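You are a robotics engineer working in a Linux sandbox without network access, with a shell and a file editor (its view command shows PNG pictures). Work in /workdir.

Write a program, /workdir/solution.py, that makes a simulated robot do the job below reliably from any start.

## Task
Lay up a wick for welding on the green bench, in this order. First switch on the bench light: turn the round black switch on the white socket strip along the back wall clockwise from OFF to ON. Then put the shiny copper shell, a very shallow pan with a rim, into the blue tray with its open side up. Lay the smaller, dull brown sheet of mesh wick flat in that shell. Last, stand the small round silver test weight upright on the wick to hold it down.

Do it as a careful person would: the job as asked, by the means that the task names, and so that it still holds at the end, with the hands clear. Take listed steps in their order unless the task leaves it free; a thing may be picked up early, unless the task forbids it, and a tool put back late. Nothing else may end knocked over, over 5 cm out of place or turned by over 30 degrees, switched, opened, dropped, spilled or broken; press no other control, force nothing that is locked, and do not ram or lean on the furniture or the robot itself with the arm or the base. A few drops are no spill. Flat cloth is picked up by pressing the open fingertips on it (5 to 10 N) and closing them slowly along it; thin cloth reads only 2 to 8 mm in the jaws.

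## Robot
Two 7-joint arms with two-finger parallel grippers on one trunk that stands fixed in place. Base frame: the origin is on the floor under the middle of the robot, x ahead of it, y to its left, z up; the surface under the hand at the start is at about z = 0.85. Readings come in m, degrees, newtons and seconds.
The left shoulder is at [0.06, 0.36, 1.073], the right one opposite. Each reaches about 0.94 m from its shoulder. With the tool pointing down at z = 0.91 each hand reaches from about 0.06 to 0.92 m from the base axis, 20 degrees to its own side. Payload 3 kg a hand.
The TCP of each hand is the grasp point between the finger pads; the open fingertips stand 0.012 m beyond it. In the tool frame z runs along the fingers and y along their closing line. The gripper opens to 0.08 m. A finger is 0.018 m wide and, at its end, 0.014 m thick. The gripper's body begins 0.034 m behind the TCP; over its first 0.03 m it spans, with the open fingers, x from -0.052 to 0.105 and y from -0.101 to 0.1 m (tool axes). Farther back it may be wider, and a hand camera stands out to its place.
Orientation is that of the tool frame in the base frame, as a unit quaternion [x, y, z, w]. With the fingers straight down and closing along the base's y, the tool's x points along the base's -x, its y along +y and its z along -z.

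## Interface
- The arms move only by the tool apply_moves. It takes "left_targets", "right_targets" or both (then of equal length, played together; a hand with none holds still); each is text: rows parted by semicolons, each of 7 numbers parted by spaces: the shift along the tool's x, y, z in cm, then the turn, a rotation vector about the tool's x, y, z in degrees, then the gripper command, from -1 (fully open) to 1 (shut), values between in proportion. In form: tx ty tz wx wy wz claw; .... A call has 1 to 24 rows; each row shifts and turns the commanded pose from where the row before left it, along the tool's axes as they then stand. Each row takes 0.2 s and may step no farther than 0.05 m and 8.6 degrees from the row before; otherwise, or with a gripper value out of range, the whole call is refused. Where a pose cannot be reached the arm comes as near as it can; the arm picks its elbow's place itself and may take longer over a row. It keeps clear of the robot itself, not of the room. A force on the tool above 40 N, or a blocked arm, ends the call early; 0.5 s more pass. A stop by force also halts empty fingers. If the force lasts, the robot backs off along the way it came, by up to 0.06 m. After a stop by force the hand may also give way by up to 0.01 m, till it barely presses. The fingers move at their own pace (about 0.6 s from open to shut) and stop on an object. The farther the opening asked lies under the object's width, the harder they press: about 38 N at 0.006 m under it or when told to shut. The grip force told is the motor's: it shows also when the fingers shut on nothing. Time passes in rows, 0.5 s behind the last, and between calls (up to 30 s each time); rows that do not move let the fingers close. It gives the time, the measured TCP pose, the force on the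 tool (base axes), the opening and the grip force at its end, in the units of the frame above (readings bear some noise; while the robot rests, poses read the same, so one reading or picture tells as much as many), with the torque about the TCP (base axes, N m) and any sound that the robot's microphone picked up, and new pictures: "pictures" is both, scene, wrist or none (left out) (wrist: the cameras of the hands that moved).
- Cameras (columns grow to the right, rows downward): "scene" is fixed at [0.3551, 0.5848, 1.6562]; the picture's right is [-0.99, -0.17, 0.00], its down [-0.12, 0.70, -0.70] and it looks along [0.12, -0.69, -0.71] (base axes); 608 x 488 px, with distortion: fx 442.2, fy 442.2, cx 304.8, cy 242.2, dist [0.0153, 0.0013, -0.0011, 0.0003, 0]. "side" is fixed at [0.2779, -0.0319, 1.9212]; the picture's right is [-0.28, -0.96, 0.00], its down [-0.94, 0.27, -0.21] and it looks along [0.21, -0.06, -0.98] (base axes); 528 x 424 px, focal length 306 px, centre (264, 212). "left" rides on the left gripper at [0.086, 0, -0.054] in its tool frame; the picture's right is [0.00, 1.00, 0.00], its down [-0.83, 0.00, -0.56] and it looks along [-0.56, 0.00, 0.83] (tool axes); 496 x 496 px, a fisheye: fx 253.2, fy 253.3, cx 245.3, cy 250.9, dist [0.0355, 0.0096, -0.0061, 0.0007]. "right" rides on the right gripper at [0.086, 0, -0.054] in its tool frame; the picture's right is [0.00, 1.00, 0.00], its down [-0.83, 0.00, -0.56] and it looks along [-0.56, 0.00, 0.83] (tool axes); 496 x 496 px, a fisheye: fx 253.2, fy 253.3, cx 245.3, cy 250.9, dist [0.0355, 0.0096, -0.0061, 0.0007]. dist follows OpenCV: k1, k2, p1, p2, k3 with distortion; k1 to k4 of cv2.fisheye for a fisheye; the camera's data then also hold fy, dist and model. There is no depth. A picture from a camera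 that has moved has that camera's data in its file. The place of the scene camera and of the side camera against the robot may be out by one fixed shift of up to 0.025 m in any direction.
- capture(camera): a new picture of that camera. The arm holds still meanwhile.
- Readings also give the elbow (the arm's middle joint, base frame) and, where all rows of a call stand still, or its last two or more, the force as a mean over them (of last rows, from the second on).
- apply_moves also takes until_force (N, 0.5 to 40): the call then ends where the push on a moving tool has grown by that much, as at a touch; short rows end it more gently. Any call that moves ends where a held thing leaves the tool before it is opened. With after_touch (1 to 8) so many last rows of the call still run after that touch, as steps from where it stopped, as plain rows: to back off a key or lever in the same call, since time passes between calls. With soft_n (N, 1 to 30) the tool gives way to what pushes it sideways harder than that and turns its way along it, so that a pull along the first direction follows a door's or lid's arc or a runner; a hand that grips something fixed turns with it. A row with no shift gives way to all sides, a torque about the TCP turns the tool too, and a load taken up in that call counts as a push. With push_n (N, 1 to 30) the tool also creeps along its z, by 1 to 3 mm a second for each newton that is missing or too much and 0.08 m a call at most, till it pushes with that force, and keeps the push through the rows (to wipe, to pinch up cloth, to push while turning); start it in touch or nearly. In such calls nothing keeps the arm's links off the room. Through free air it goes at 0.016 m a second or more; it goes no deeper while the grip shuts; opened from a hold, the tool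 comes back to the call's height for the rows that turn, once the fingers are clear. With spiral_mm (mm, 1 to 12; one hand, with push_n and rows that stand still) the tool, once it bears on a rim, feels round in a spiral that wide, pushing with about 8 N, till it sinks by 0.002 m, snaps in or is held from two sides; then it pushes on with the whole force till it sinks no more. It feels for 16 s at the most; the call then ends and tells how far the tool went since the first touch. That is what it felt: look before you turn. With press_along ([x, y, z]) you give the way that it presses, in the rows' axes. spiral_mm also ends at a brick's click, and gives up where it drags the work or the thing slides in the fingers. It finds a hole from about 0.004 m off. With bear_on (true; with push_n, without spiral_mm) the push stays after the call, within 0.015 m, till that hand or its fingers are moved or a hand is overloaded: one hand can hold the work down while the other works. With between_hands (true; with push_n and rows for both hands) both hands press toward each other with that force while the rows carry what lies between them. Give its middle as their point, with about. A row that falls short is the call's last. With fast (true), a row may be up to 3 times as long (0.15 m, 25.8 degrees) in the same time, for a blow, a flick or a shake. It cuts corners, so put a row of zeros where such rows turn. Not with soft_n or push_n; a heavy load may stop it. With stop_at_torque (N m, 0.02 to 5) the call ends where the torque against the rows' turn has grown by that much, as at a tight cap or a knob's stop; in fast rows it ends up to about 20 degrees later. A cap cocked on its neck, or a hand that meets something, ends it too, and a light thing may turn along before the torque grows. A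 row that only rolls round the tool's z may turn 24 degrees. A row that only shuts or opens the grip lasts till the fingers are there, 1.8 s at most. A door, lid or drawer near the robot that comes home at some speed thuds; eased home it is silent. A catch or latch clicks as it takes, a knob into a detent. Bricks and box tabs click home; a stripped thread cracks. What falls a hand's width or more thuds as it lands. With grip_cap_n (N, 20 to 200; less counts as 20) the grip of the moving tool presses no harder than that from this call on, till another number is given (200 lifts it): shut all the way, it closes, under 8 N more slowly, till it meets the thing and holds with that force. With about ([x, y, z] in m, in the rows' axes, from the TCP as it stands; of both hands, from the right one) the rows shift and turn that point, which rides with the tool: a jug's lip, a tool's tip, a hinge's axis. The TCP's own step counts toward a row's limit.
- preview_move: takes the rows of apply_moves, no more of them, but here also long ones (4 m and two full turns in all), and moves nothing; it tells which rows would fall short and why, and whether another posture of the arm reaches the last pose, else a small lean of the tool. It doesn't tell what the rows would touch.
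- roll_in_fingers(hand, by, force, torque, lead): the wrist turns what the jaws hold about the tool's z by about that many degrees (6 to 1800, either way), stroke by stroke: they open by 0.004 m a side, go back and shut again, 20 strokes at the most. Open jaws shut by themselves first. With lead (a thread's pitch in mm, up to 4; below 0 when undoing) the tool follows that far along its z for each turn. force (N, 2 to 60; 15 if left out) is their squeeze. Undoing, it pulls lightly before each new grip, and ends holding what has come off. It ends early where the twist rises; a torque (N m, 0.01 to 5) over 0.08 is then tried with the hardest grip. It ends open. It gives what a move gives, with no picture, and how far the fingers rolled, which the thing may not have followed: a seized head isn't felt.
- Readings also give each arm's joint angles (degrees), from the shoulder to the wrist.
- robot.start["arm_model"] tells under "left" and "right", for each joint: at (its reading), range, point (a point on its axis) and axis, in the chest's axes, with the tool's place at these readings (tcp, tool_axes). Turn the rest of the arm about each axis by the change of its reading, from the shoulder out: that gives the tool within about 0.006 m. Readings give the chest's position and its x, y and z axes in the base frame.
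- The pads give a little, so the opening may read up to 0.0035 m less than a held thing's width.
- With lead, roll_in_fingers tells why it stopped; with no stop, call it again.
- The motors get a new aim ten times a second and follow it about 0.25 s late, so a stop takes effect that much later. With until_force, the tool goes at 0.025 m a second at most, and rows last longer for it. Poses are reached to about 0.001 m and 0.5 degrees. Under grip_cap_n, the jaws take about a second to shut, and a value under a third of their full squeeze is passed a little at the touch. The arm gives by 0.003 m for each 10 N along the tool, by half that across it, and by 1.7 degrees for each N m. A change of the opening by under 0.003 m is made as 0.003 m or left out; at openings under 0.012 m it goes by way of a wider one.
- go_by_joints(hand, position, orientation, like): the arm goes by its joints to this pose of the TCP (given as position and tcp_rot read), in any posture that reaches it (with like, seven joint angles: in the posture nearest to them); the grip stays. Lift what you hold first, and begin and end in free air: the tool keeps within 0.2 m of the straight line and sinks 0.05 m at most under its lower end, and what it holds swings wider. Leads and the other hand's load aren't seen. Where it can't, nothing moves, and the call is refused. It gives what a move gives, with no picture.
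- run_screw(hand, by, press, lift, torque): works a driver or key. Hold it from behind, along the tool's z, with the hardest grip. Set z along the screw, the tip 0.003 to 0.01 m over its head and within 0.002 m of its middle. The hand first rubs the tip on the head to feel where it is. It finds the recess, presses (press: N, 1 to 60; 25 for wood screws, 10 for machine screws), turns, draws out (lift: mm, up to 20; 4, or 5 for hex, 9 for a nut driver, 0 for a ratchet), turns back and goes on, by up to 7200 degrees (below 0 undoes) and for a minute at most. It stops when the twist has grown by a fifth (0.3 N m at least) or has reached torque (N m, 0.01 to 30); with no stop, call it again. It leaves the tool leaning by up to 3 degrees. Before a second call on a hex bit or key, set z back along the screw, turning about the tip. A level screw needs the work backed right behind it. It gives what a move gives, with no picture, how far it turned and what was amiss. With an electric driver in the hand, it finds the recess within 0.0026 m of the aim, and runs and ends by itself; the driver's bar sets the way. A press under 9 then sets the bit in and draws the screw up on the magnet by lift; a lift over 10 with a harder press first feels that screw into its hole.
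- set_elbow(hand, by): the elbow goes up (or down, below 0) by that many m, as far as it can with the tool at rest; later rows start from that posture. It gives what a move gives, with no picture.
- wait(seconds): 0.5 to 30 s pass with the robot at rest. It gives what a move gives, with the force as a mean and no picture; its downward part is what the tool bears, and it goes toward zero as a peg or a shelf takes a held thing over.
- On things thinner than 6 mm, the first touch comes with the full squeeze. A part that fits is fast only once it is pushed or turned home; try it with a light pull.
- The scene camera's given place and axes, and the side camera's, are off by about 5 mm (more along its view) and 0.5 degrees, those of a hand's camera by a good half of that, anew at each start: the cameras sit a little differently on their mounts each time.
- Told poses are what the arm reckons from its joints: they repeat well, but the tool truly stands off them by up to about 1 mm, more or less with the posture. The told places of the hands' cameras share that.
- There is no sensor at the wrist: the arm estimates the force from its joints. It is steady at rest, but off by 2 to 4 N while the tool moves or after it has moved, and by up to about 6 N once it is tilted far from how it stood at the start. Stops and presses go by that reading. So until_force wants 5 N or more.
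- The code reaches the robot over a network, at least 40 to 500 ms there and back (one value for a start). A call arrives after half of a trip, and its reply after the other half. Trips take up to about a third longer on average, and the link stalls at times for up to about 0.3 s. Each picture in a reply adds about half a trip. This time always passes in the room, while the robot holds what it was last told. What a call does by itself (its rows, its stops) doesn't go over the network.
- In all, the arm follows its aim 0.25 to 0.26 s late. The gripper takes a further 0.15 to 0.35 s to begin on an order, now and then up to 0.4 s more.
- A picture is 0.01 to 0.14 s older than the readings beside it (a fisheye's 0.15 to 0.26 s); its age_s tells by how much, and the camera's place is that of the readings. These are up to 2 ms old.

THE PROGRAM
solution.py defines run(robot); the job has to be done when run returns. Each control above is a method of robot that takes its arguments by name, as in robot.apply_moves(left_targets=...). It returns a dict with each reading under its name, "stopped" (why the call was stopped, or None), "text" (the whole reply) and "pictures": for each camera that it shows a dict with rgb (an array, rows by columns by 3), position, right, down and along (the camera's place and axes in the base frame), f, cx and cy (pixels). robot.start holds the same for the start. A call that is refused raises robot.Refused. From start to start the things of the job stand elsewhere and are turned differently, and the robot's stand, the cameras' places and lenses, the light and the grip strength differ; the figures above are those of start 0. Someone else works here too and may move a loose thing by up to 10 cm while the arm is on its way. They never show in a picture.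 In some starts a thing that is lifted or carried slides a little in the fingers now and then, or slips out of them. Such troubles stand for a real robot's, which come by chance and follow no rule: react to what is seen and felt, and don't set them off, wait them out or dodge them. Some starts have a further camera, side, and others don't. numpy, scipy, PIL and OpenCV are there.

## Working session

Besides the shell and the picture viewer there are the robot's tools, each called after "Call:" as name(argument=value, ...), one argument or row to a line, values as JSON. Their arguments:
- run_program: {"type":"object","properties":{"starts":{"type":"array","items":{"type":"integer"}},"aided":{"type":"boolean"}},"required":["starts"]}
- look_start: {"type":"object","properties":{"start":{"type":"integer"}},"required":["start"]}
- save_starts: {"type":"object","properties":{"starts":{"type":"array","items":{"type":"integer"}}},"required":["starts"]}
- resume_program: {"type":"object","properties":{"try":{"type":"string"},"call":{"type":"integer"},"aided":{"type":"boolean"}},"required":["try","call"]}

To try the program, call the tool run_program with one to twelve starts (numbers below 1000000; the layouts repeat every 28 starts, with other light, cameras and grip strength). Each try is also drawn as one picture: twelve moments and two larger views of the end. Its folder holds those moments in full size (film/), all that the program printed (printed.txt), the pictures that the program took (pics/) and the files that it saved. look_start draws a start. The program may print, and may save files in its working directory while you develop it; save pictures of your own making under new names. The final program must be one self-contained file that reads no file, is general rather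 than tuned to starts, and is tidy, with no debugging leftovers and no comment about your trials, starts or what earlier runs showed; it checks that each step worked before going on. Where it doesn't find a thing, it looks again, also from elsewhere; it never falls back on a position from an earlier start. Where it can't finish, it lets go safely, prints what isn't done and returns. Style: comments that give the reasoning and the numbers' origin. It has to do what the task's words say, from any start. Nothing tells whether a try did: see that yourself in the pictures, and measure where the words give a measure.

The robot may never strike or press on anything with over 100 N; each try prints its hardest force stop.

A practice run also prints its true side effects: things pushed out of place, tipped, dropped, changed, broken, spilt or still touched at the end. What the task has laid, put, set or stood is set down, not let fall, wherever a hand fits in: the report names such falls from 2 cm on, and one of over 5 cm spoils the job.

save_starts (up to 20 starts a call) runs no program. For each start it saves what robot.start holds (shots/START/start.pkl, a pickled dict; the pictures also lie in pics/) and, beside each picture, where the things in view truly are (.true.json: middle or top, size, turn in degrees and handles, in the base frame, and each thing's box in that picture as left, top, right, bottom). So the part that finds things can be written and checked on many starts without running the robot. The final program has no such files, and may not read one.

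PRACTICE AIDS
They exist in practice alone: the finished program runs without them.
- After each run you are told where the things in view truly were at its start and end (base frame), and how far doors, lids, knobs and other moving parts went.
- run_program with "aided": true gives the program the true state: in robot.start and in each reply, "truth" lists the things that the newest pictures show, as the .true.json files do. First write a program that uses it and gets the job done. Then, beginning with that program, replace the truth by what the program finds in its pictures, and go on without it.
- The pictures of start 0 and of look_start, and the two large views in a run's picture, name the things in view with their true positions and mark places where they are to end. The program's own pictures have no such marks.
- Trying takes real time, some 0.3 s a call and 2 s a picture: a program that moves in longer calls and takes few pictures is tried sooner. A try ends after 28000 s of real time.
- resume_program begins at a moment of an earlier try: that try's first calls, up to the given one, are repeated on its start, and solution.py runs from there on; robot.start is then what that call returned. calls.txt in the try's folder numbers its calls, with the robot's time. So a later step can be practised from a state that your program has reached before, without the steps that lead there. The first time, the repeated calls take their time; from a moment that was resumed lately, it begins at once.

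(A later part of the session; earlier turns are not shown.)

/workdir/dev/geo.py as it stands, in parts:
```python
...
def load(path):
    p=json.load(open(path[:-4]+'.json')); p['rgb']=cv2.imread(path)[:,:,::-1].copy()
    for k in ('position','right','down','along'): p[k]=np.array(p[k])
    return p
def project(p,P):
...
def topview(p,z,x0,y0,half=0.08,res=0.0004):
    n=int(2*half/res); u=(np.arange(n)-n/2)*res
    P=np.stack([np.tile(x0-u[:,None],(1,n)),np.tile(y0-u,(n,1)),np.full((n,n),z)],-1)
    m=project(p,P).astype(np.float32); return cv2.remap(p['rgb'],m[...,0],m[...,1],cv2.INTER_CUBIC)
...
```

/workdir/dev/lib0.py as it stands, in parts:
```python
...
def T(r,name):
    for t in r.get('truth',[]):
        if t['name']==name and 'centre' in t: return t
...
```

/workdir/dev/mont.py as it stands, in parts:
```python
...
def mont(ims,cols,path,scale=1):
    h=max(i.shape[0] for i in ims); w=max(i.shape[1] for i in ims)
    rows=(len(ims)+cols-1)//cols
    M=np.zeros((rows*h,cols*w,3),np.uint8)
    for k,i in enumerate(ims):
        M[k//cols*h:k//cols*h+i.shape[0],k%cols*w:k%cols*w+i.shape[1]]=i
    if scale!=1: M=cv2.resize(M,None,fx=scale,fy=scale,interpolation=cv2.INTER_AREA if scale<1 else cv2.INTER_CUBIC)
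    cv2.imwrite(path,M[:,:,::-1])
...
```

View /workdir/dev/m.png

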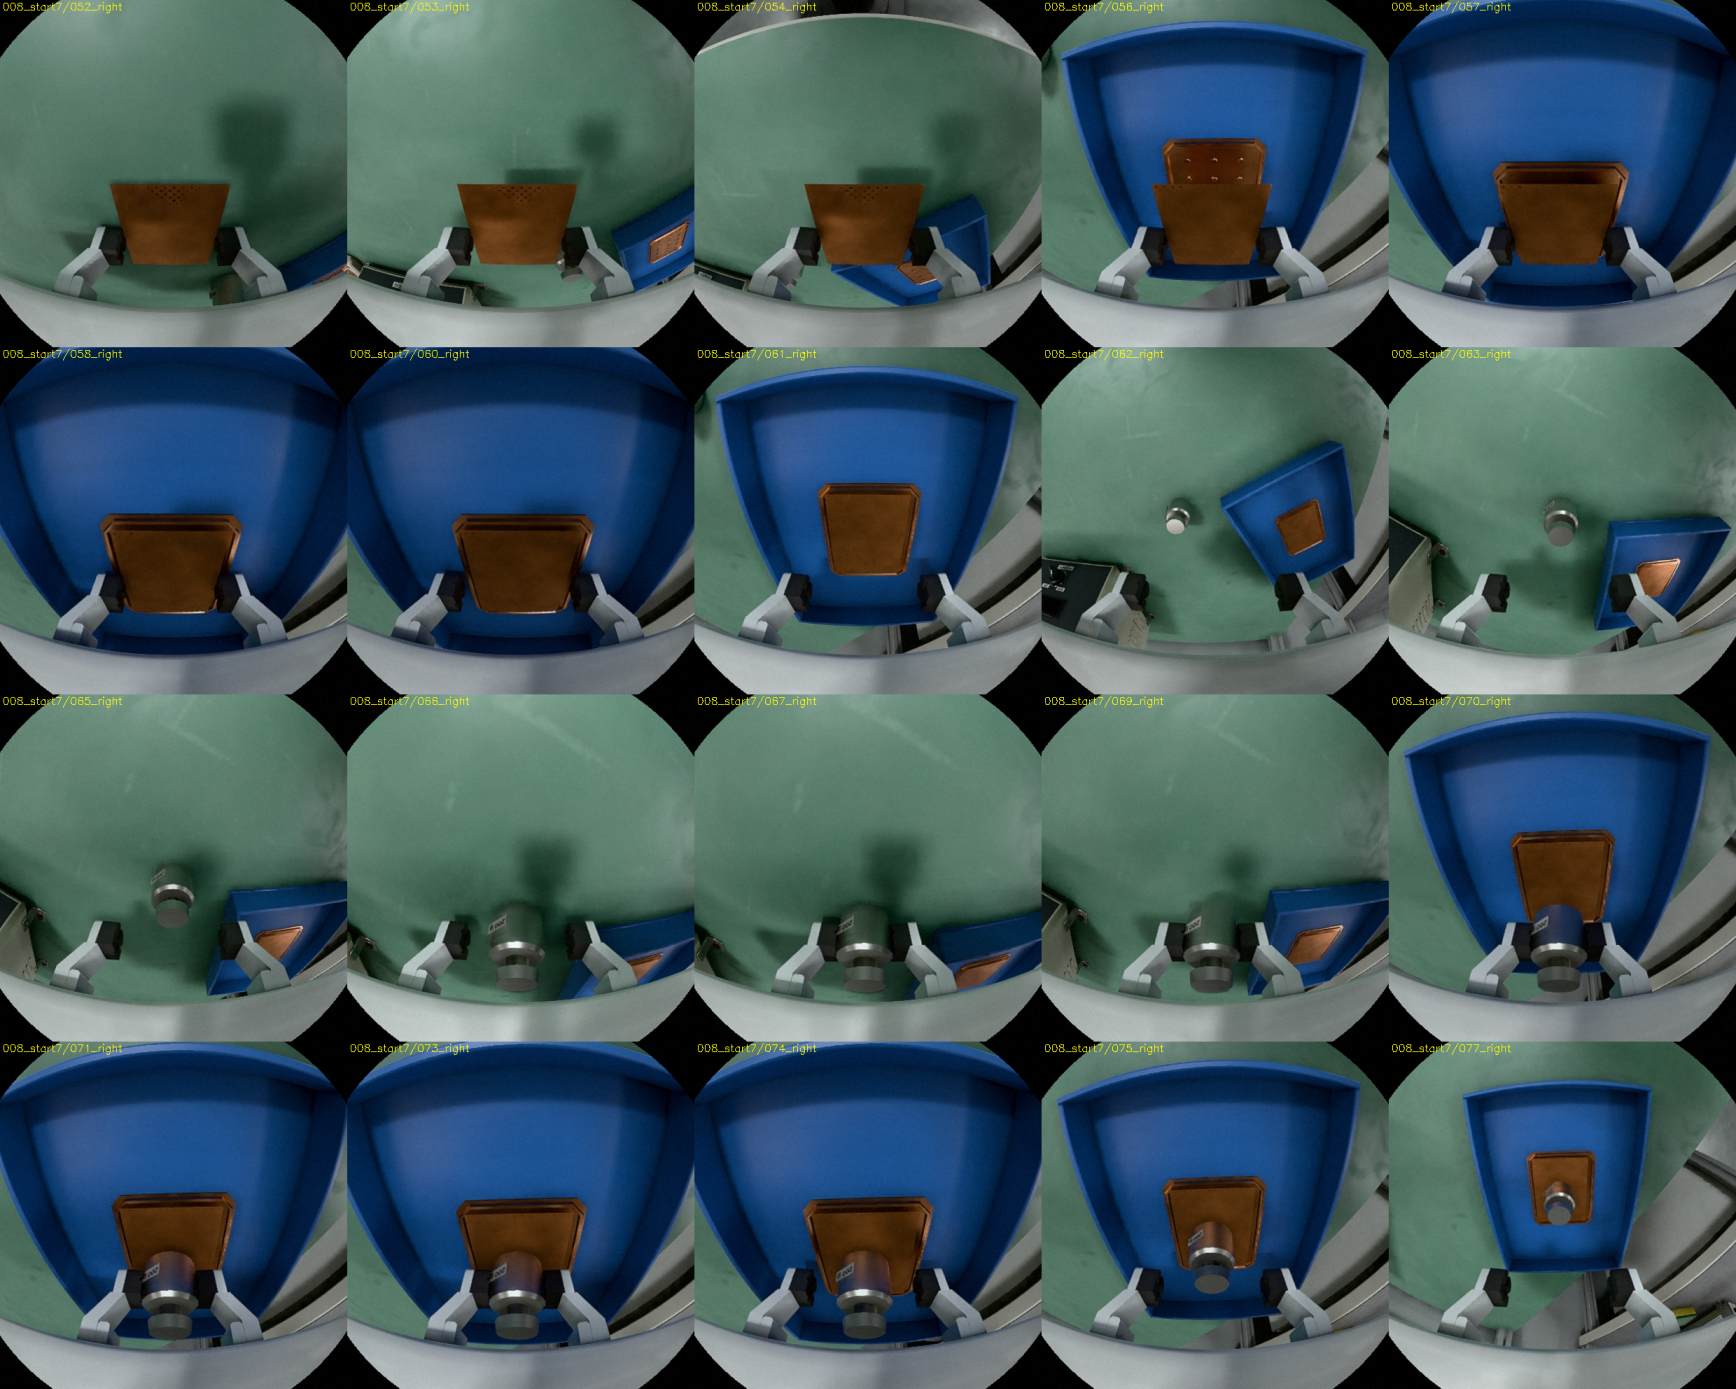

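```bash
cd /workdir && cat runs/008_start7/printed.txt | cut -c1-220 | head -90; cat > dev/t7.py <<'E'
import sys; sys.path.insert(0,'dev')
from geo import *; from mont import mont
d='runs/008_start7/pics/'
ims=[]
for n,z,c in [('030',0.8535,None),('032',0.8535,None),('044',0.8575,(0.544,0.139)),('061',0.8585,(0.544,0.139))]:
    p=load(d+n+'_right.png'); 
    if c is None: c=json.load(open('shots/7/pics/000_side.true.json')) if 0 else (0.317,-0.41)
    ims.append(topview(p,z,c[0],c[1],0.07,0.0002))
mont(ims,2,'dev/m.png',1)
E
python3 dev/t7.py
```

```text
39.5 right j p [ 0.5001 -0.1497  1.1994] F [ 2.8  0.  -0.1] w 0.0241 gf 0.1 q [26.2, -13.4, -0.6, 114.5, 0.0, 79.0, 25.4] stop None 
41.4 right go p [ 0.3998 -0.1996  1.1504] F [ 0.2 -0.1  0.5] w 0.08 gf 0.1 q [23.7, -33.3, 1.3, 139.1, 0.7, 74.1, 25.0] stop None err [-0.2  0.4  0.4]
44.4 right go p [ 0.3378 -0.3937  0.9603] F [ 1.2  2.1 -1.1] w 0.08 gf 0.2 q [-8.0, -41.4, 1.2, 173.6, 1.4, 48.1, 73.0] stop None err [ 0.8 -0.7  0.3]
     {'name': 'clean shell', 'centre': [0.337, -0.393, 0.852], 'size': [0.09, 0.07, 0.004], 'yaw': -81.0, 'tilt': 0, 'foot_top_z': [0.85, 0.853]}
46.4 right go p [ 0.3362 -0.393   0.8998] F [2.9 1.7 1.2] w 0.08 gf 0.1 q [-48.9, -43.0, 58.0, 173.7, 52.9, 46.4, 39.1] stop None err [-0.8  0.  -0.2]
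     {'name': 'clean shell', 'centre': [0.337, -0.393, 0.852], 'size': [0.09, 0.07, 0.004], 'yaw': -81.0, 'tilt': 0, 'foot_top_z': [0.85, 0.853]}
47.5 right go p [ 0.3379 -0.3934  0.8679] F [-1.3  1.5  0.3] w 0.08 gf 0.1 q [-54.0, -33.6, 65.3, 173.3, 57.1, 36.8, 37.3] stop None err [ 0.9 -0.4 -0.1]
     {'name': 'clean shell', 'centre': [0.337, -0.393, 0.852], 'size': [0.09, 0.07, 0.004], 'yaw': -81.0, 'tilt': 0, 'foot_top_z': [0.85, 0.853]}
50.4 right go p [ 0.3362 -0.3937  0.8623] F [ 0.7 -0.5  0.1] w 0.08 gf 0.1 q [-54.6, -31.9, 66.2, 173.6, 57.6, 34.9, 36.9] stop stopped in row 10 (right hand): the force on the tool changed by as much as was asked; the c
51.9 right grip p [ 0.3367 -0.3931  0.8625] F [ 0.9 -0.7  0.4] w 0.0692 gf 17.7 q [-54.5, -31.8, 66.2, 173.6, 57.6, 34.7, 36.6] stop None 
     {'name': 'clean shell', 'centre': [0.336, -0.393, 0.852], 'size': [0.09, 0.07, 0.004], 'yaw': -81.0, 'tilt': 0, 'foot_top_z': [0.85, 0.854]}
       []
53.8 right go p [ 0.3361 -0.3928  0.9076] F [ 2.7 -0.5 -1.1] w 0.0692 gf 18.5 q [-48.3, -45.2, 56.9, 173.5, 51.4, 48.8, 40.6] stop None err [-0.6  0.3  0.1]
     {'name': 'clean shell', 'centre': [0.336, -0.393, 0.897], 'size': [0.09, 0.07, 0.004], 'yaw': -82.0, 'tilt': 1, 'foot_top_z': [0.895, 0.899]}
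       []
59.3 right go p [0.38   0.0492 0.9088] F [-1.1  0.1 -0.7] w 0.0692 gf 18.1 q [-55.0, -33.2, 106.4, 130.4, 44.6, 48.7, 21.3] stop None err [ 0.  -0.8  0.8]
62.1 right go p [0.5442 0.1399 0.9075] F [0.4 1.  0.2] w 0.0692 gf 17.9 q [-94.0, -50.7, 127.1, 88.6, 43.9, 63.4, -9.3] stop None err [ 0.2  0.9 -0.5]
     {'name': 'clean shell', 'centre': [0.544, 0.139, 0.897], 'size': [0.09, 0.07, 0.004], 'yaw': 32.0, 'tilt': 0, 'foot_top_z': [0.895, 0.899]}
       []
63.8 right go p [0.5452 0.1386 0.8723] F [ 1.7 -0.1 -0.1] w 0.0692 gf 17.5 q [-94.9, -53.5, 128.8, 89.0, 46.2, 60.6, -10.4] stop None err [ 1.2 -0.4  1.3]
     {'name': 'clean shell', 'centre': [0.545, 0.137, 0.861], 'size': [0.09, 0.07, 0.004], 'yaw': 32.0, 'tilt': 0, 'foot_top_z': [0.86, 0.863]}
       []
67.0 right go p [0.5441 0.1391 0.8666] F [ 1.6 -1.   1.5] w 0.0692 gf 18.0 q [-94.8, -54.0, 129.0, 89.2, 46.5, 59.9, -10.8] stop stopped in row 12 (right hand): the force on the tool changed by as much as was asked; the 
     {'name': 'clean shell', 'centre': [0.544, 0.138, 0.856], 'size': [0.09, 0.07, 0.004], 'yaw': 32.0, 'tilt': 0, 'foot_top_z': [0.854, 0.858]}
       ["stopped in row 12 (right hand): the force on the tool changed by as much as was asked; the commanded pose now lies on the row's line, as far along as the tool got"]
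68.4 right grip p [0.5441 0.1391 0.8666] F [ 1.7 -0.9  0.9] w 0.08 gf 0.1 q [-94.8, -54.0, 129.0, 89.2, 46.5, 59.9, -10.8] stop None 
     {'name': 'clean shell', 'centre': [0.544, 0.138, 0.856], 'size': [0.09, 0.07, 0.004], 'yaw': 32.0, 'tilt': 0, 'foot_top_z': [0.854, 0.857]}
       []
70.4 right go p [0.5435 0.1388 0.9099] F [ 0.3 -0.1 -2. ] w 0.08 gf 0.1 q [-93.2, -50.8, 126.1, 89.0, 44.3, 63.5, -9.8] stop None err [-0.5 -0.2 -0.1]
     {'name': 'clean shell', 'centre': [0.544, 0.138, 0.856], 'size': [0.09, 0.07, 0.004], 'yaw': 32.0, 'tilt': 0, 'foot_top_z': [0.854, 0.857]}
       []
72.3 right go p [0.4201 0.0008 0.9994] F [-0.7  2.6 -1.3] w 0.08 gf 0.2 q [-44.8, -30.9, 85.3, 129.8, 37.0, 58.4, 18.5] stop None err [ 0.1  0.8 -0.6]
74.0 right go p [ 0.4316 -0.0903  0.9609] F [ 2.3 -0.1 -0.3] w 0.068 gf 0.0 q [-43.9, -28.2, 79.7, 140.8, 36.4, 51.4, 9.5] stop None err [-0.4 -1.3  0.9]
     {'name': 'mesh wick', 'centre': [0.432, -0.089, 0.851], 'size': [0.076, 0.056, 0.001], 'yaw': 0.0, 'tilt': 0, 'foot_top_z': [0.85, 0.851]}
75.2 right go p [ 0.4318 -0.0888  0.8999] F [-0.4  0.7  0.4] w 0.068 gf 0.1 q [-58.6, -25.6, 97.7, 142.3, 40.3, 41.6, 7.5] stop None err [-0.2  0.2 -0.1]
     {'name': 'mesh wick', 'centre': [0.432, -0.089, 0.851], 'size': [0.076, 0.056, 0.001], 'yaw': 0.0, 'tilt': 0, 'foot_top_z': [0.85, 0.851]}
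76.3 right go p [ 0.4325 -0.0893  0.868 ] F [ 0.7 -0.6 -0.4] w 0.068 gf 0.0 q [-67.7, -27.0, 108.3, 142.1, 44.7, 37.9, 4.5] stop None err [ 0.5 -0.3  0. ]
     {'name': 'mesh wick', 'centre': [0.432, -0.089, 0.851], 'size': [0.076, 0.056, 0.001], 'yaw': 0.0, 'tilt': 0, 'foot_top_z': [0.85, 0.851]}
79.7 right go p [ 0.4325 -0.089   0.8624] F [-0.3 -0.4  0.5] w 0.068 gf 0.0 q [-69.1, -27.4, 110.0, 142.0, 45.8, 37.3, 3.9] stop stopped in row 12 (right hand): the force on the tool changed by as much as was asked; the 
81.2 right grip p [ 0.4322 -0.0885  0.8626] F [ 0.1 -0.4  0.2] w 0.0551 gf 18.1 q [-68.6, -27.6, 109.8, 142.2, 45.8, 36.9, 4.1] stop None 
     {'name': 'mesh wick', 'centre': [0.432, -0.089, 0.851], 'size': [0.076, 0.056, 0.001], 'yaw': 0.0, 'tilt': 0, 'foot_top_z': [0.85, 0.852]}
       []
83.2 right go p [ 0.4324 -0.0888  0.9068] F [ 2.   1.1 -2. ] w 0.0551 gf 18.2 q [-56.6, -24.9, 95.4, 142.5, 39.0, 42.0, 8.2] stop None err [ 0.2 -0.3 -0.8]
     {'name': 'mesh wick', 'centre': [0.432, -0.089, 0.895], 'size': [0.076, 0.056, 0.001], 'yaw': 0.0, 'tilt': 0, 'foot_top_z': [0.894, 0.896]}
       []
85.7 right go p [0.4013 0.0505 0.9084] F [ 0.  -0.4 -0.2] w 0.0551 gf 18.2 q [-60.9, -32.7, 110.0, 127.7, 42.7, 48.6, 21.0] stop None err [1.3 0.5 0.4]
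88.4 right go p [0.5445 0.137  0.9071] F [-0.3  0.7 -1.3] w 0.0551 gf 17.5 q [-94.6, -49.5, 128.4, 89.5, 42.6, 62.2, -8.7] stop None err [ 0.5 -1.  -0.9]
     {'name': 'mesh wick', 'centre': [0.545, 0.136, 0.895], 'size': [0.076, 0.056, 0.001], 'yaw': 31.0, 'tilt': 1, 'foot_top_z': [0.894, 0.896]}
       []
90.0 right go p [0.5441 0.1377 0.8749] F [1.4 0.8 0.2] w 0.0551 gf 18.2 q [-95.5, -52.2, 130.1, 89.7, 44.7, 59.7, -10.1] stop None err [ 0.1 -0.3  0.9]
     {'name': 'mesh wick', 'centre': [0.544, 0.136, 0.863], 'size': [0.076, 0.056, 0.001], 'yaw': 32.0, 'tilt': 1, 'foot_top_z': [0.862, 0.864]}
       []
93.1 right go p [0.5441 0.1384 0.8704] F [1.3 2.  2.4] w 0.0551 gf 17.7 q [-96.0, -52.3, 131.0, 89.4, 43.6, 59.2, -9.3] stop stopped in row 11 (right hand): the force on the tool changed by as much as was asked; the comm
     {'name': 'mesh wick', 'centre': [0.544, 0.137, 0.858], 'size': [0.076, 0.056, 0.001], 'yaw': 32.0, 'tilt': 0, 'foot_top_z': [0.857, 0.859]}
       ["stopped in row 11 (right hand): the force on the tool changed by as much as was asked; the commanded pose now lies on the row's line, as far along as the tool got"]
94.4 right grip p [0.5441 0.1384 0.8705] F [1.1 1.8 1.8] w 0.066 gf 0.1 q [-96.0, -52.3, 131.0, 89.4, 43.6, 59.2, -9.3] stop None 
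     {'name': 'mesh wick', 'centre': [0.543, 0.138, 0.858], 'size': [0.076, 0.056, 0.001], 'yaw': 32.0, 'tilt': 0, 'foot_top_z': [0.857, 0.859]}
       []
96.1 right go p [0.5437 0.1377 0.9091] F [ 2.2  1.  -0.5] w 0.066 gf 0.0 q [-94.8, -49.4, 128.5, 89.1, 42.0, 62.8, -8.7] stop None err [-0.3 -0.3 -0.9]
     {'name': 'mesh wick', 'centre': [0.543, 0.138, 0.858], 'size': [0.076, 0.056, 0.001], 'yaw': 32.0, 'tilt': 0, 'foot_top_z': [0.857, 0.859]}
       []
98.0 right go p [ 0.4797 -0.0001  1.    ] F [ 0.7  0.9 -0.4] w 0.08 gf 0.1 q [-63.3, -27.9, 98.4, 121.5, 33.5, 58.4, 17.1] stop None err [-0.3 -0.1  0. ]
99.7 right go p [ 0.5073 -0.0394  0.9501] F [0.1 0.9 0.7] w 0.062 gf 0.1 q [-77.7, -25.9, 110.7, 123.8, 31.3, 51.4, -15.9] stop None err [ 0.3 -1.4  0.1]
100.9 right go p [ 0.5073 -0.0377  0.9151] F [1.1 0.  1. ] w 0.059 gf 0.1 q [-81.6, -29.2, 115.9, 124.8, 36.1, 47.3, -18.6] stop None err [0.3 0.3 0.1]
103.6 right go p [ 0.5063 -0.0378  0.8711] F [-1.2 -1.   0.2] w 0.059 gf 0.1 q [-86.8, -33.7, 122.4, 124.7, 42.3, 44.1, -22.4] stop None err [-0.7  0.2 -0.9]
105.1 right grip p [ 0.5062 -0.0375  0.8712] F [-1.1 -0.7  0. ] w 0.0294 gf 31.1 q [-86.8, -33.6, 122.4, 124.7, 42.3, 44.1, -22.4] stop None 
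     {'name': 'test weight', 'centre': [0.507, -0.038, 0.872], 'size': [0.029, 0.029, 0.044], 'yaw': -17.0, 'tilt': 0, 'foot_top_z': [0.85, 0.894]}
107.0 right go p [ 0.5067 -0.0383  0.9158] F [ 0.5  1.  -3. ] w 0.0294 gf 31.0 q [-82.2, -28.6, 116.4, 124.8, 35.6, 47.5, -18.4] stop None err [-0.3 -0.3  0.8]
     {'name': 'test weight', 'centre': [0.508, -0.039, 0.916], 'size': [0.029, 0.029, 0.044], 'yaw': -17.0, 'tilt': 0, 'foot_top_z': [0.894, 0.938]}
110.0 right go p [0.544  0.1378 0.9079] F [ 0.   0.7 -2.4] w 0.0294 gf 31.1 q [-95.4, -48.6, 129.8, 89.5, 41.0, 61.7, -6.1] stop None err [ 0.  -0.2 -0.1]
     {'name': 'test weight', 'centre': [0.545, 0.137, 0.908], 'size': [0.029, 0.029, 0.044], 'yaw': -17.0, 'tilt': 0, 'foot_top_z': [0.886, 0.93]}
       []
111.6 right go p [0.5438 0.1381 0.8856] F [ 0.4  1.5 -3.7] w 0.0294 gf 30.7 q [-96.1, -50.5, 130.9, 89.7, 42.4, 60.0, -7.3] stop None err [-0.2  0.1  0.6]
     {'name': 'test weight', 'centre': [0.545, 0.138, 0.886], 'size': [0.029, 0.029, 0.044], 'yaw': -16.0, 'tilt': 0, 'foot_top_z': [0.864, 0.908]}
       []
114.8 right go p [0.5435 0.1379 0.8802] F [ 0.5  0.6 -2.7] w 0.0294 gf 31.4 q [-96.2, -51.0, 131.1, 89.7, 42.8, 59.6, -7.4] stop stopped in row 11 (right hand): the force on the tool changed by as much as was asked; the 
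     {'name': 'test weight', 'centre': [0.545, 0.138, 0.881], 'size': [0.029, 0.029, 0.044], 'yaw': -16.0, 'tilt': 0, 'foot_top_z': [0.859, 0.903]}
       ["stopped in row 11 (right hand): the force on the tool changed by as much as was asked; the commanded pose now lies on the row's line, as far along as the tool got"]
116.3 right grip p [0.5437 0.138  0.8806] F [ 0.4  0.5 -0.6] w 0.0605 gf 0.0 q [-96.2, -50.9, 131.1, 89.6, 42.8, 59.6, -7.4] stop None 
     {'name': 'test weight', 'centre': [0.545, 0.138, 0.881], 'size': [0.029, 0.029, 0.044], 'yaw': -16.0, 'tilt': 0, 'foot_top_z': [0.859, 0.903]}
       []
117.9 right go p [0.5437 0.1382 0.9096] F [-1.2  2.2 -0.7] w 0.0605 gf 0.0 q [-94.9, -48.8, 129.1, 89.5, 41.5, 62.0, -6.3] stop None err [-0.3  0.2 -0.4]
     {'name': 'test weight', 'centre': [0.545, 0.138, 0.881], 'size': [0.029, 0.029, 0.044], 'yaw': -16.0, 'tilt': 0, 'foot_top_z': [0.859, 0.903]}
       []
119.3 right go p [0.5438 0.138  0.9804] F [ 2.9  1.3 -1.4] w 0.0605 gf 0.0 q [-93.1, -44.5, 124.8, 86.8, 38.0, 69.1, -4.8] stop None err [-0.2  0.   0.4]
     {'name': 'mesh wick', 'centre': [0.543, 0.138, 0.858], 'size': [0.076, 0.056, 0.001], 'yaw': 32.0, 'tilt': 0, 'foot_top_z': [0.857, 0.859]}
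     {'name': 'clean shell', 'centre': [0.543, 0.14, 0.856], 'size': [0.09, 0.07, 0.004], 'yaw': 32.0, 'tilt': 0, 'foot_top_z': [0.854, 0.857]}
     {'name': 'test weight', 'centre': [0.545, 0.138, 0.881], 'size': [0.029, 0.029, 0.044], 'yaw': -16.0, 'tilt': 0, 'foot_top_z': [0.859, 0.903]}
```

View /workdir/dev/m.png

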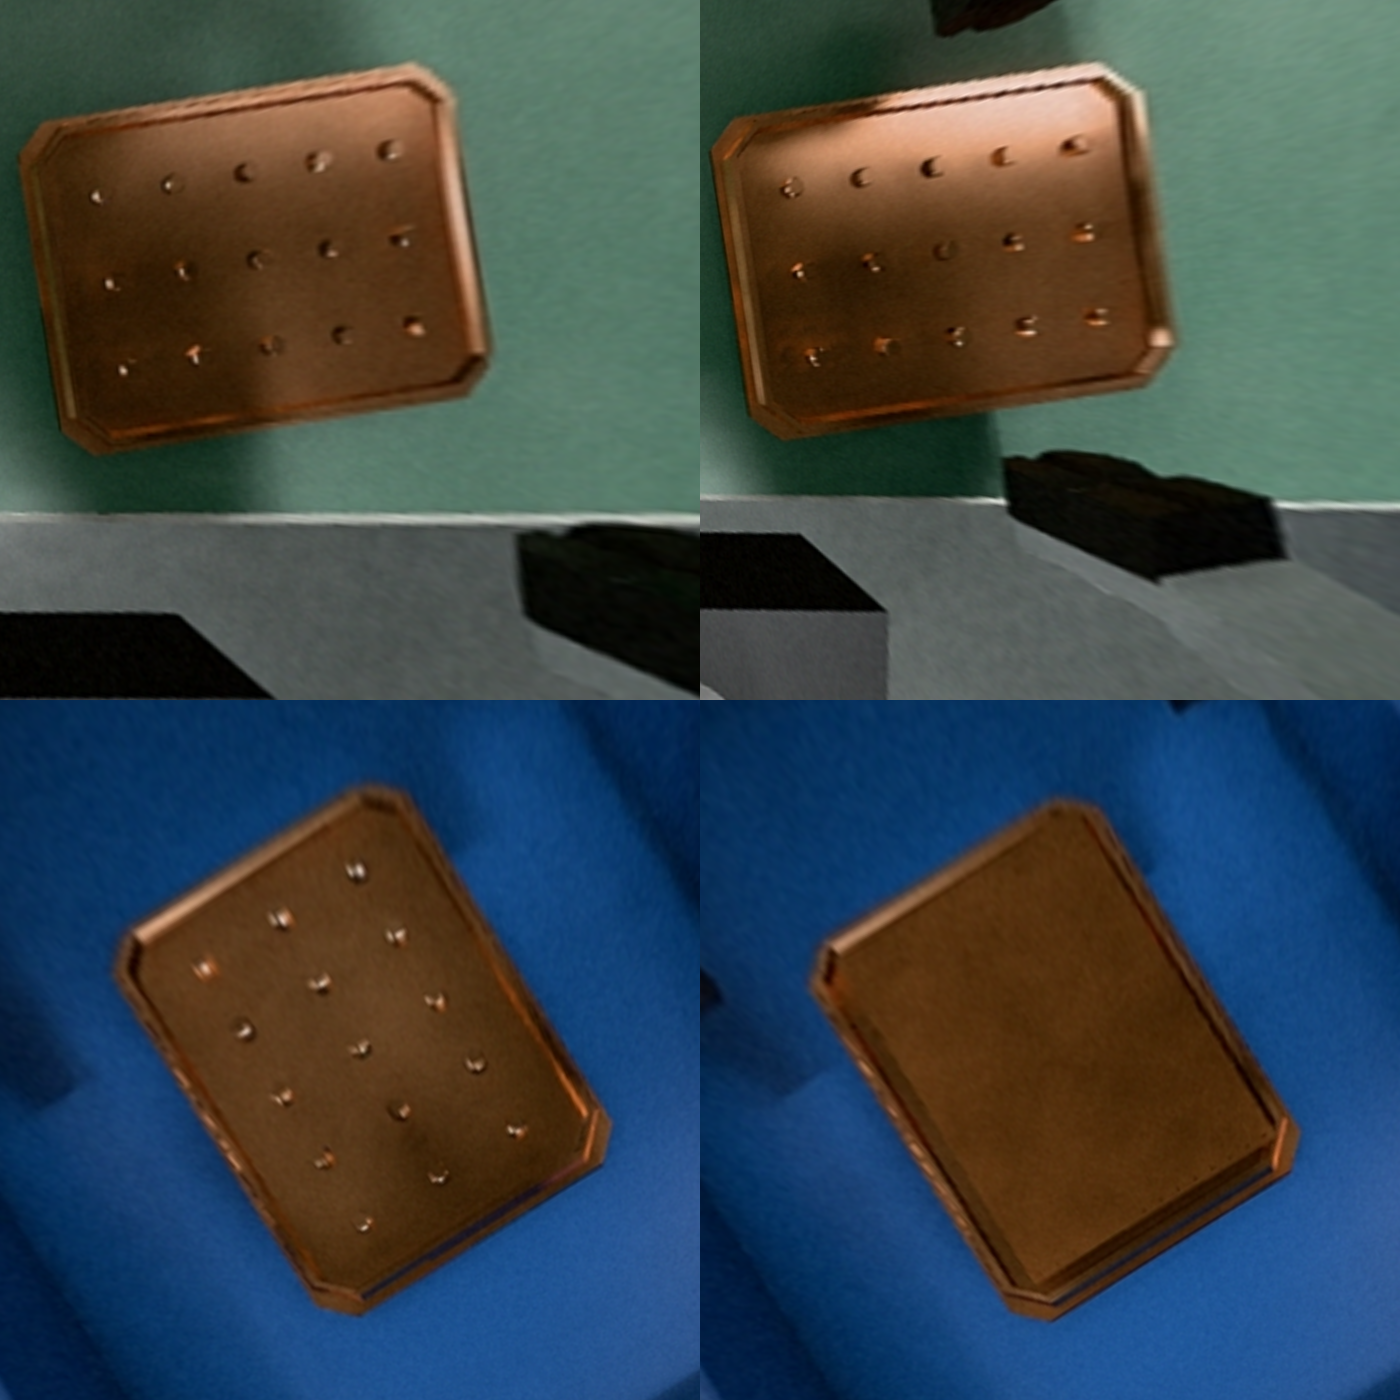

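```bash
cd /workdir && cat > dev/t8.py <<'E'
import sys; sys.path.insert(0,'dev')
from geo import *; from mont import mont
ims=[]
for s in range(0,8):
  for h in ('left','right'):
    d=pickle.load(open(f'shots/{s}/start.pkl','rb')); p=d['pictures'][h]
    if s<2: 
        R=Rot.from_quat(d[h+'_tcp_rot']).as_matrix(); print({k:v for k,v in p.items() if k not in('rgb','position','right','down','along')},R.T@(np.array(p['position'])-d[h+'_position']),R.T@np.array(p['along']))
    ims.append(cv2.resize(p['rgb'][290:440,60:440],None,fx=2,fy=2,interpolation=cv2.INTER_CUBIC))
mont(ims[:10],2,'dev/m.png',1)
E
python3 dev/t8.py
```

```text
{'f': 253.2, 'cx': 245.3, 'cy': 250.9, 'fy': 253.3, 'dist': array([ 0.0355,  0.0096, -0.0061,  0.0007]), 'model': 'fisheye', 'age_s': 0.214} [ 0.0867 -0.0009 -0.0537] [-0.5635  0.0009  0.8262]
{'f': 253.2, 'cx': 245.3, 'cy': 250.9, 'fy': 253.3, 'dist': array([ 0.0355,  0.0096, -0.0061,  0.0007]), 'model': 'fisheye', 'age_s': 0.178} [ 0.0875 -0.0004 -0.0536] [-0.5622 -0.0008  0.827 ]
{'f': 253.2, 'cx': 245.3, 'cy': 250.9, 'fy': 253.3, 'dist': array([ 0.0355,  0.0096, -0.0061,  0.0007]), 'model': 'fisheye', 'age_s': 0.21} [ 0.0864  0.0006 -0.0539] [-0.5609  0.0011  0.8279]
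{'f': 253.2, 'cx': 245.3, 'cy': 250.9, 'fy': 253.3, 'dist': array([ 0.0355,  0.0096, -0.0061,  0.0007]), 'model': 'fisheye', 'age_s': 0.206} [ 0.086   0.0008 -0.054 ] [-0.5611  0.001   0.8277]
```

View /workdir/dev/m.png

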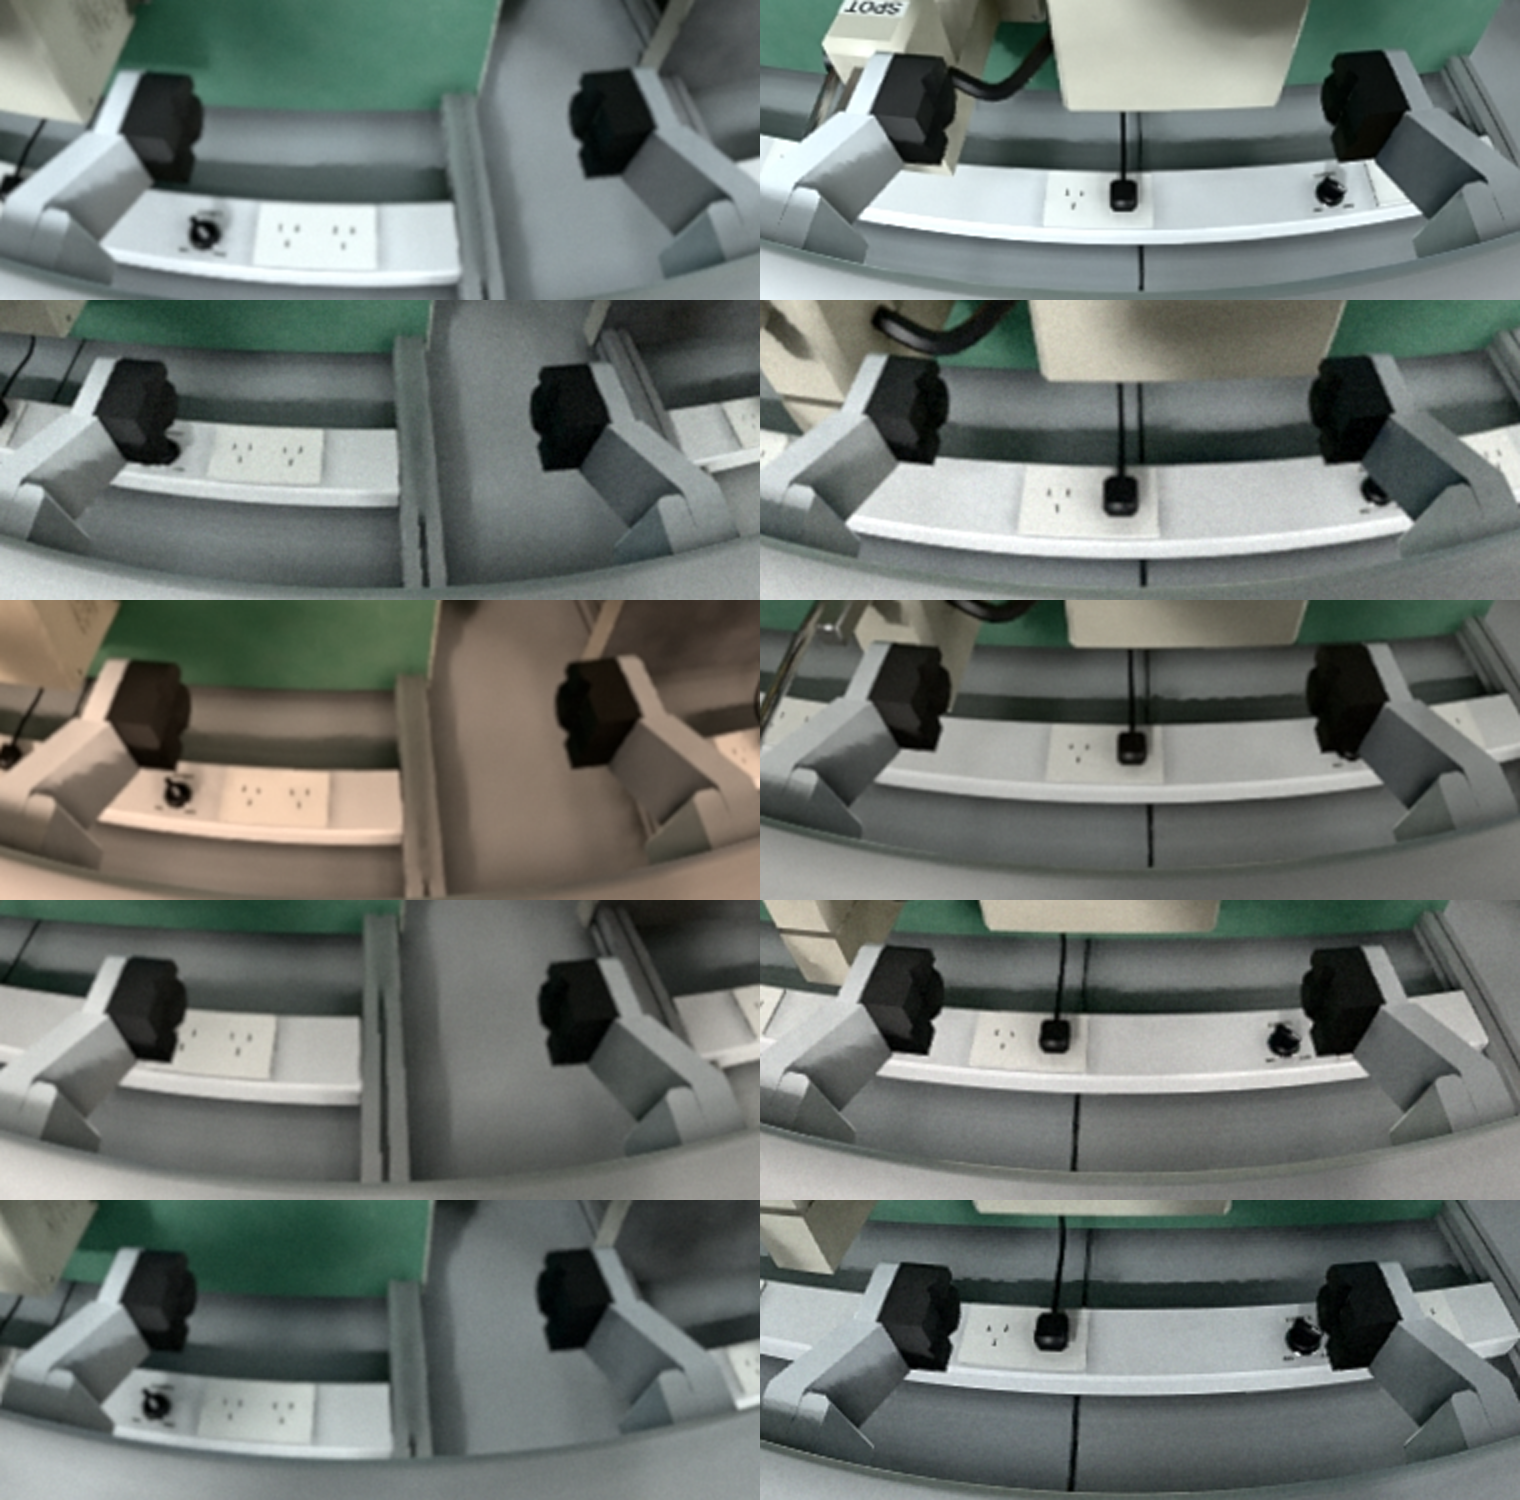

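```bash
cd /workdir && cat > dev/t9.py <<'E'
import sys; sys.path.insert(0,'dev')
from geo import *; from mont import mont
# rectify onto the plane through the pads that faces the camera
def padview(p,d,h,sg,res=0.0001,half=0.022):
    R=Rot.from_quat(d[h+'_tcp_rot']).as_matrix(); t=np.array(d[h+'_position'])
    n=int(2*half/res); u=(np.arange(n)-n/2)*res
    # camera-fixed nominal frame
    Rc=np.array([p['right'],p['down'],p['along']]).T
    Rn=np.array([[0,1,0],[-0.8269,0,-0.5624],[-0.5624,0,0.8269]]).T
    P=np.stack([np.zeros((n,n))+0.009,np.tile(sg*(0.045+u),(n,1)),np.tile(-u[:,None],(1,n))],-1)
    P=(P-[0.086,0,-0.054])@Rn@Rc.T+p['position']
    m=project(p,P).astype(np.float32); return cv2.remap(p['rgb'],m[...,0],m[...,1],cv2.INTER_CUBIC)
V=[];K=set()
for s in range(40):
  for h in ('left','right'):
    d=pickle.load(open(f'shots/{s}/start.pkl','rb')); p=d['pictures'][h]
    for k in ('position','right','down','along'): p[k]=np.array(p[k])
    K.add((p['f'],p['cx'],p['cy'],tuple(p['dist'])))
    for sg in (-1,1):
        v=padview(p,d,h,sg).astype(np.float32).mean(2); ref=np.median(p['rgb'][445:470,200:300])
        V.append(np.clip(v/ref,0.2,0.5))
print(K)
V=np.array(V); T=np.median(V,0)
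for it in range(4):
    S=[];A=[]
    for v in V:
        m=cv2.matchTemplate(v,T[70:-70,70:-70].copy(),cv2.TM_CCORR_NORMED*0+cv2.TM_CCOEFF); y,x=np.unravel_index(m.argmax(),m.shape); S.append((x-70,y-70))
    S=np.array(S,float); S-=S.mean(0)
    A=[cv2.warpAffine(v,np.array([[1,0,-s[0]],[0,1,-s[1]]]),v.shape,borderMode=cv2.BORDER_REPLICATE) for v,s in zip(V,S)]
    T=np.median(A,0)
S=S.reshape(-1,2,2)*0.1
print('lateral',((S[:,1,0]-S[:,0,0])/2).std(),'scale',((S[:,1,0]+S[:,0,0])/2).std(),'vert',S[:,:,1].mean(1).std(),'roll',((S[:,1,1]-S[:,0,1])/2).std(), np.abs(S).max((0,1)))
im=((T-0.2)/0.3*255).astype(np.uint8)
c=max(cv2.findContours((im<128).astype(np.uint8),cv2.RETR_EXTERNAL,cv2.CHAIN_APPROX_NONE)[0],key=len); c=cv2.approxPolyDP(c,3,True)[:,0]
print([(round(45+(x-220)*0.1-40,1),round(-(y-220)*0.1,1)) for x,y in c.tolist()])
im=cv2.cvtColor(im,cv2.COLOR_GRAY2RGB); cv2.polylines(im,[c],True,(255,0,0)); mont([im],1,'dev/m.png',1.5)
E
python3 dev/t9.py
```

```text
{(253.2, 245.3, 250.9, (np.float64(0.0355), np.float64(0.0096), np.float64(-0.0061), np.float64(0.0007)))}Traceback (most recent call last):
  File "/workdir/dev/t9.py", line 27, in <module>
    m=cv2.matchTemplate(v,T[70:-70,70:-70].copy(),cv2.TM_CCORR_NORMED*0+cv2.TM_CCOEFF); y,x=np.unravel_index(m.argmax(),m.shape); S.append((x-70,y-70))
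cv2.error: OpenCV(4.12.0) /io/opencv/modules/imgproc/src/templmatch.cpp:1168: error: (-215:Assertion failed) (depth == CV_8U || depth == CV_32F) && type == _templ.type() && _img.dims() <= 2 in function 'matchTemplate'
```

View /workdir/dev/m.png

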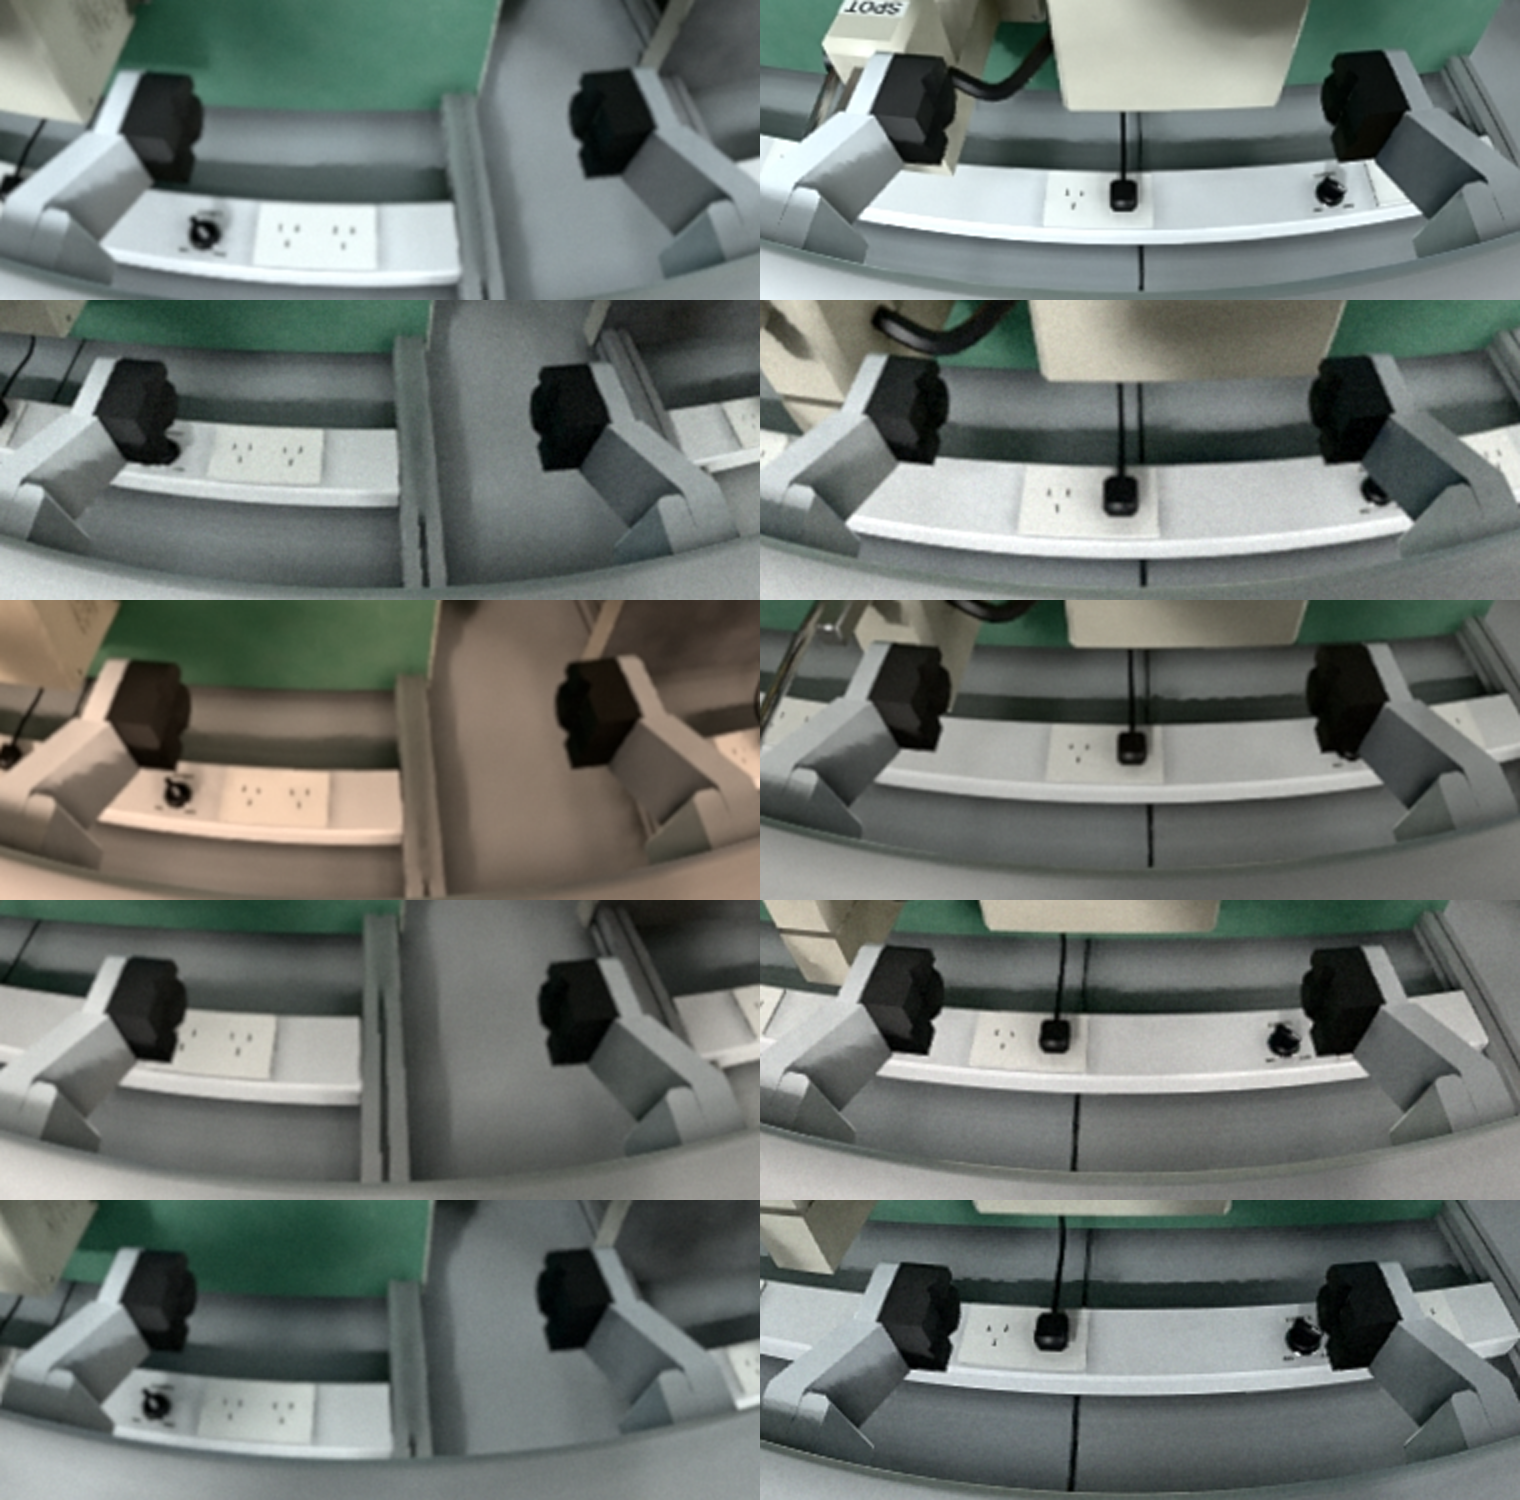

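```bash
cd /workdir && cat > dev/t9.py <<'E'
import sys; sys.path.insert(0,'dev')
from geo import *; from mont import mont
U=8
def padview(p,sg):
    u=np.arange(70*U,150*U)/U; v=np.arange(50*U,150*U)/U
    X,Y=np.meshgrid(p['cx']+sg*u,p['cy']+v)
    return cv2.remap(p['rgb'],X.astype(np.float32),Y.astype(np.float32),cv2.INTER_CUBIC)
V=[]
for s in range(40):
  for h in ('left','right'):
    d=pickle.load(open(f'shots/{s}/start.pkl','rb')); p=d['pictures'][h]
    for sg in (-1,1):
        v=padview(p,sg).astype(np.float32).mean(2); ref=np.median(p['rgb'][445:470,200:300])
        V.append(np.clip(v/ref,0.2,0.5).astype(np.float32))
V=np.array(V); T=np.median(V,0); B=110
for it in range(4):
    S=[];A=[]
    for v in V:
        m=cv2.matchTemplate(v,T[B:-B,B:-B].copy(),cv2.TM_CCOEFF); y,x=np.unravel_index(m.argmax(),m.shape); S.append((x-B,y-B))
    S=np.array(S,float); S-=S.mean(0)
    A=[cv2.warpAffine(v,np.array([[1,0,-s[0]],[0,1,-s[1]]]),v.shape[::-1],borderMode=cv2.BORDER_REPLICATE) for v,s in zip(V,S)]
    T=np.median(A,0)
S=S.reshape(-1,2,2)/U
print('px lateral',((S[:,1,0]-S[:,0,0])/2).std(),'scale',((S[:,1,0]+S[:,0,0])/2).std(),'vert',S[:,:,1].mean(1).std(),'roll',((S[:,1,1]-S[:,0,1])/2).std(), np.abs(S).max((0,1)))
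im=((T-0.2)/0.3*255).astype(np.uint8)
c=max(cv2.findContours((im<110).astype(np.uint8),cv2.RETR_EXTERNAL,cv2.CHAIN_APPROX_NONE)[0],key=len); c=cv2.approxPolyDP(c,5,True)[:,0]
print([(round(70+x/U,1),round(50+y/U,1)) for x,y in c.tolist()])
im=cv2.cvtColor(im,cv2.COLOR_GRAY2RGB); cv2.polylines(im,[c],True,(255,0,0)); mont([im],1,'dev/m.png',1)
E
python3 dev/t9.py
```

```text
px lateral 4.26620810746627 scale 3.1307087504706406 vert 5.458315939062615 roll 0.5323609707003322 [13.7133 13.6719]
[(116.4, 66.9), (95.8, 69.1), (93.4, 73.6), (94.0, 77.4), (90.0, 82.1), (88.8, 87.6), (89.2, 95.4), (90.6, 100.1), (94.6, 104.1), (93.1, 109.4), (97.1, 121.0), (114.5, 119.5), (127.2, 97.6), (129.5, 95.2), (119.4, 70.4)]
```

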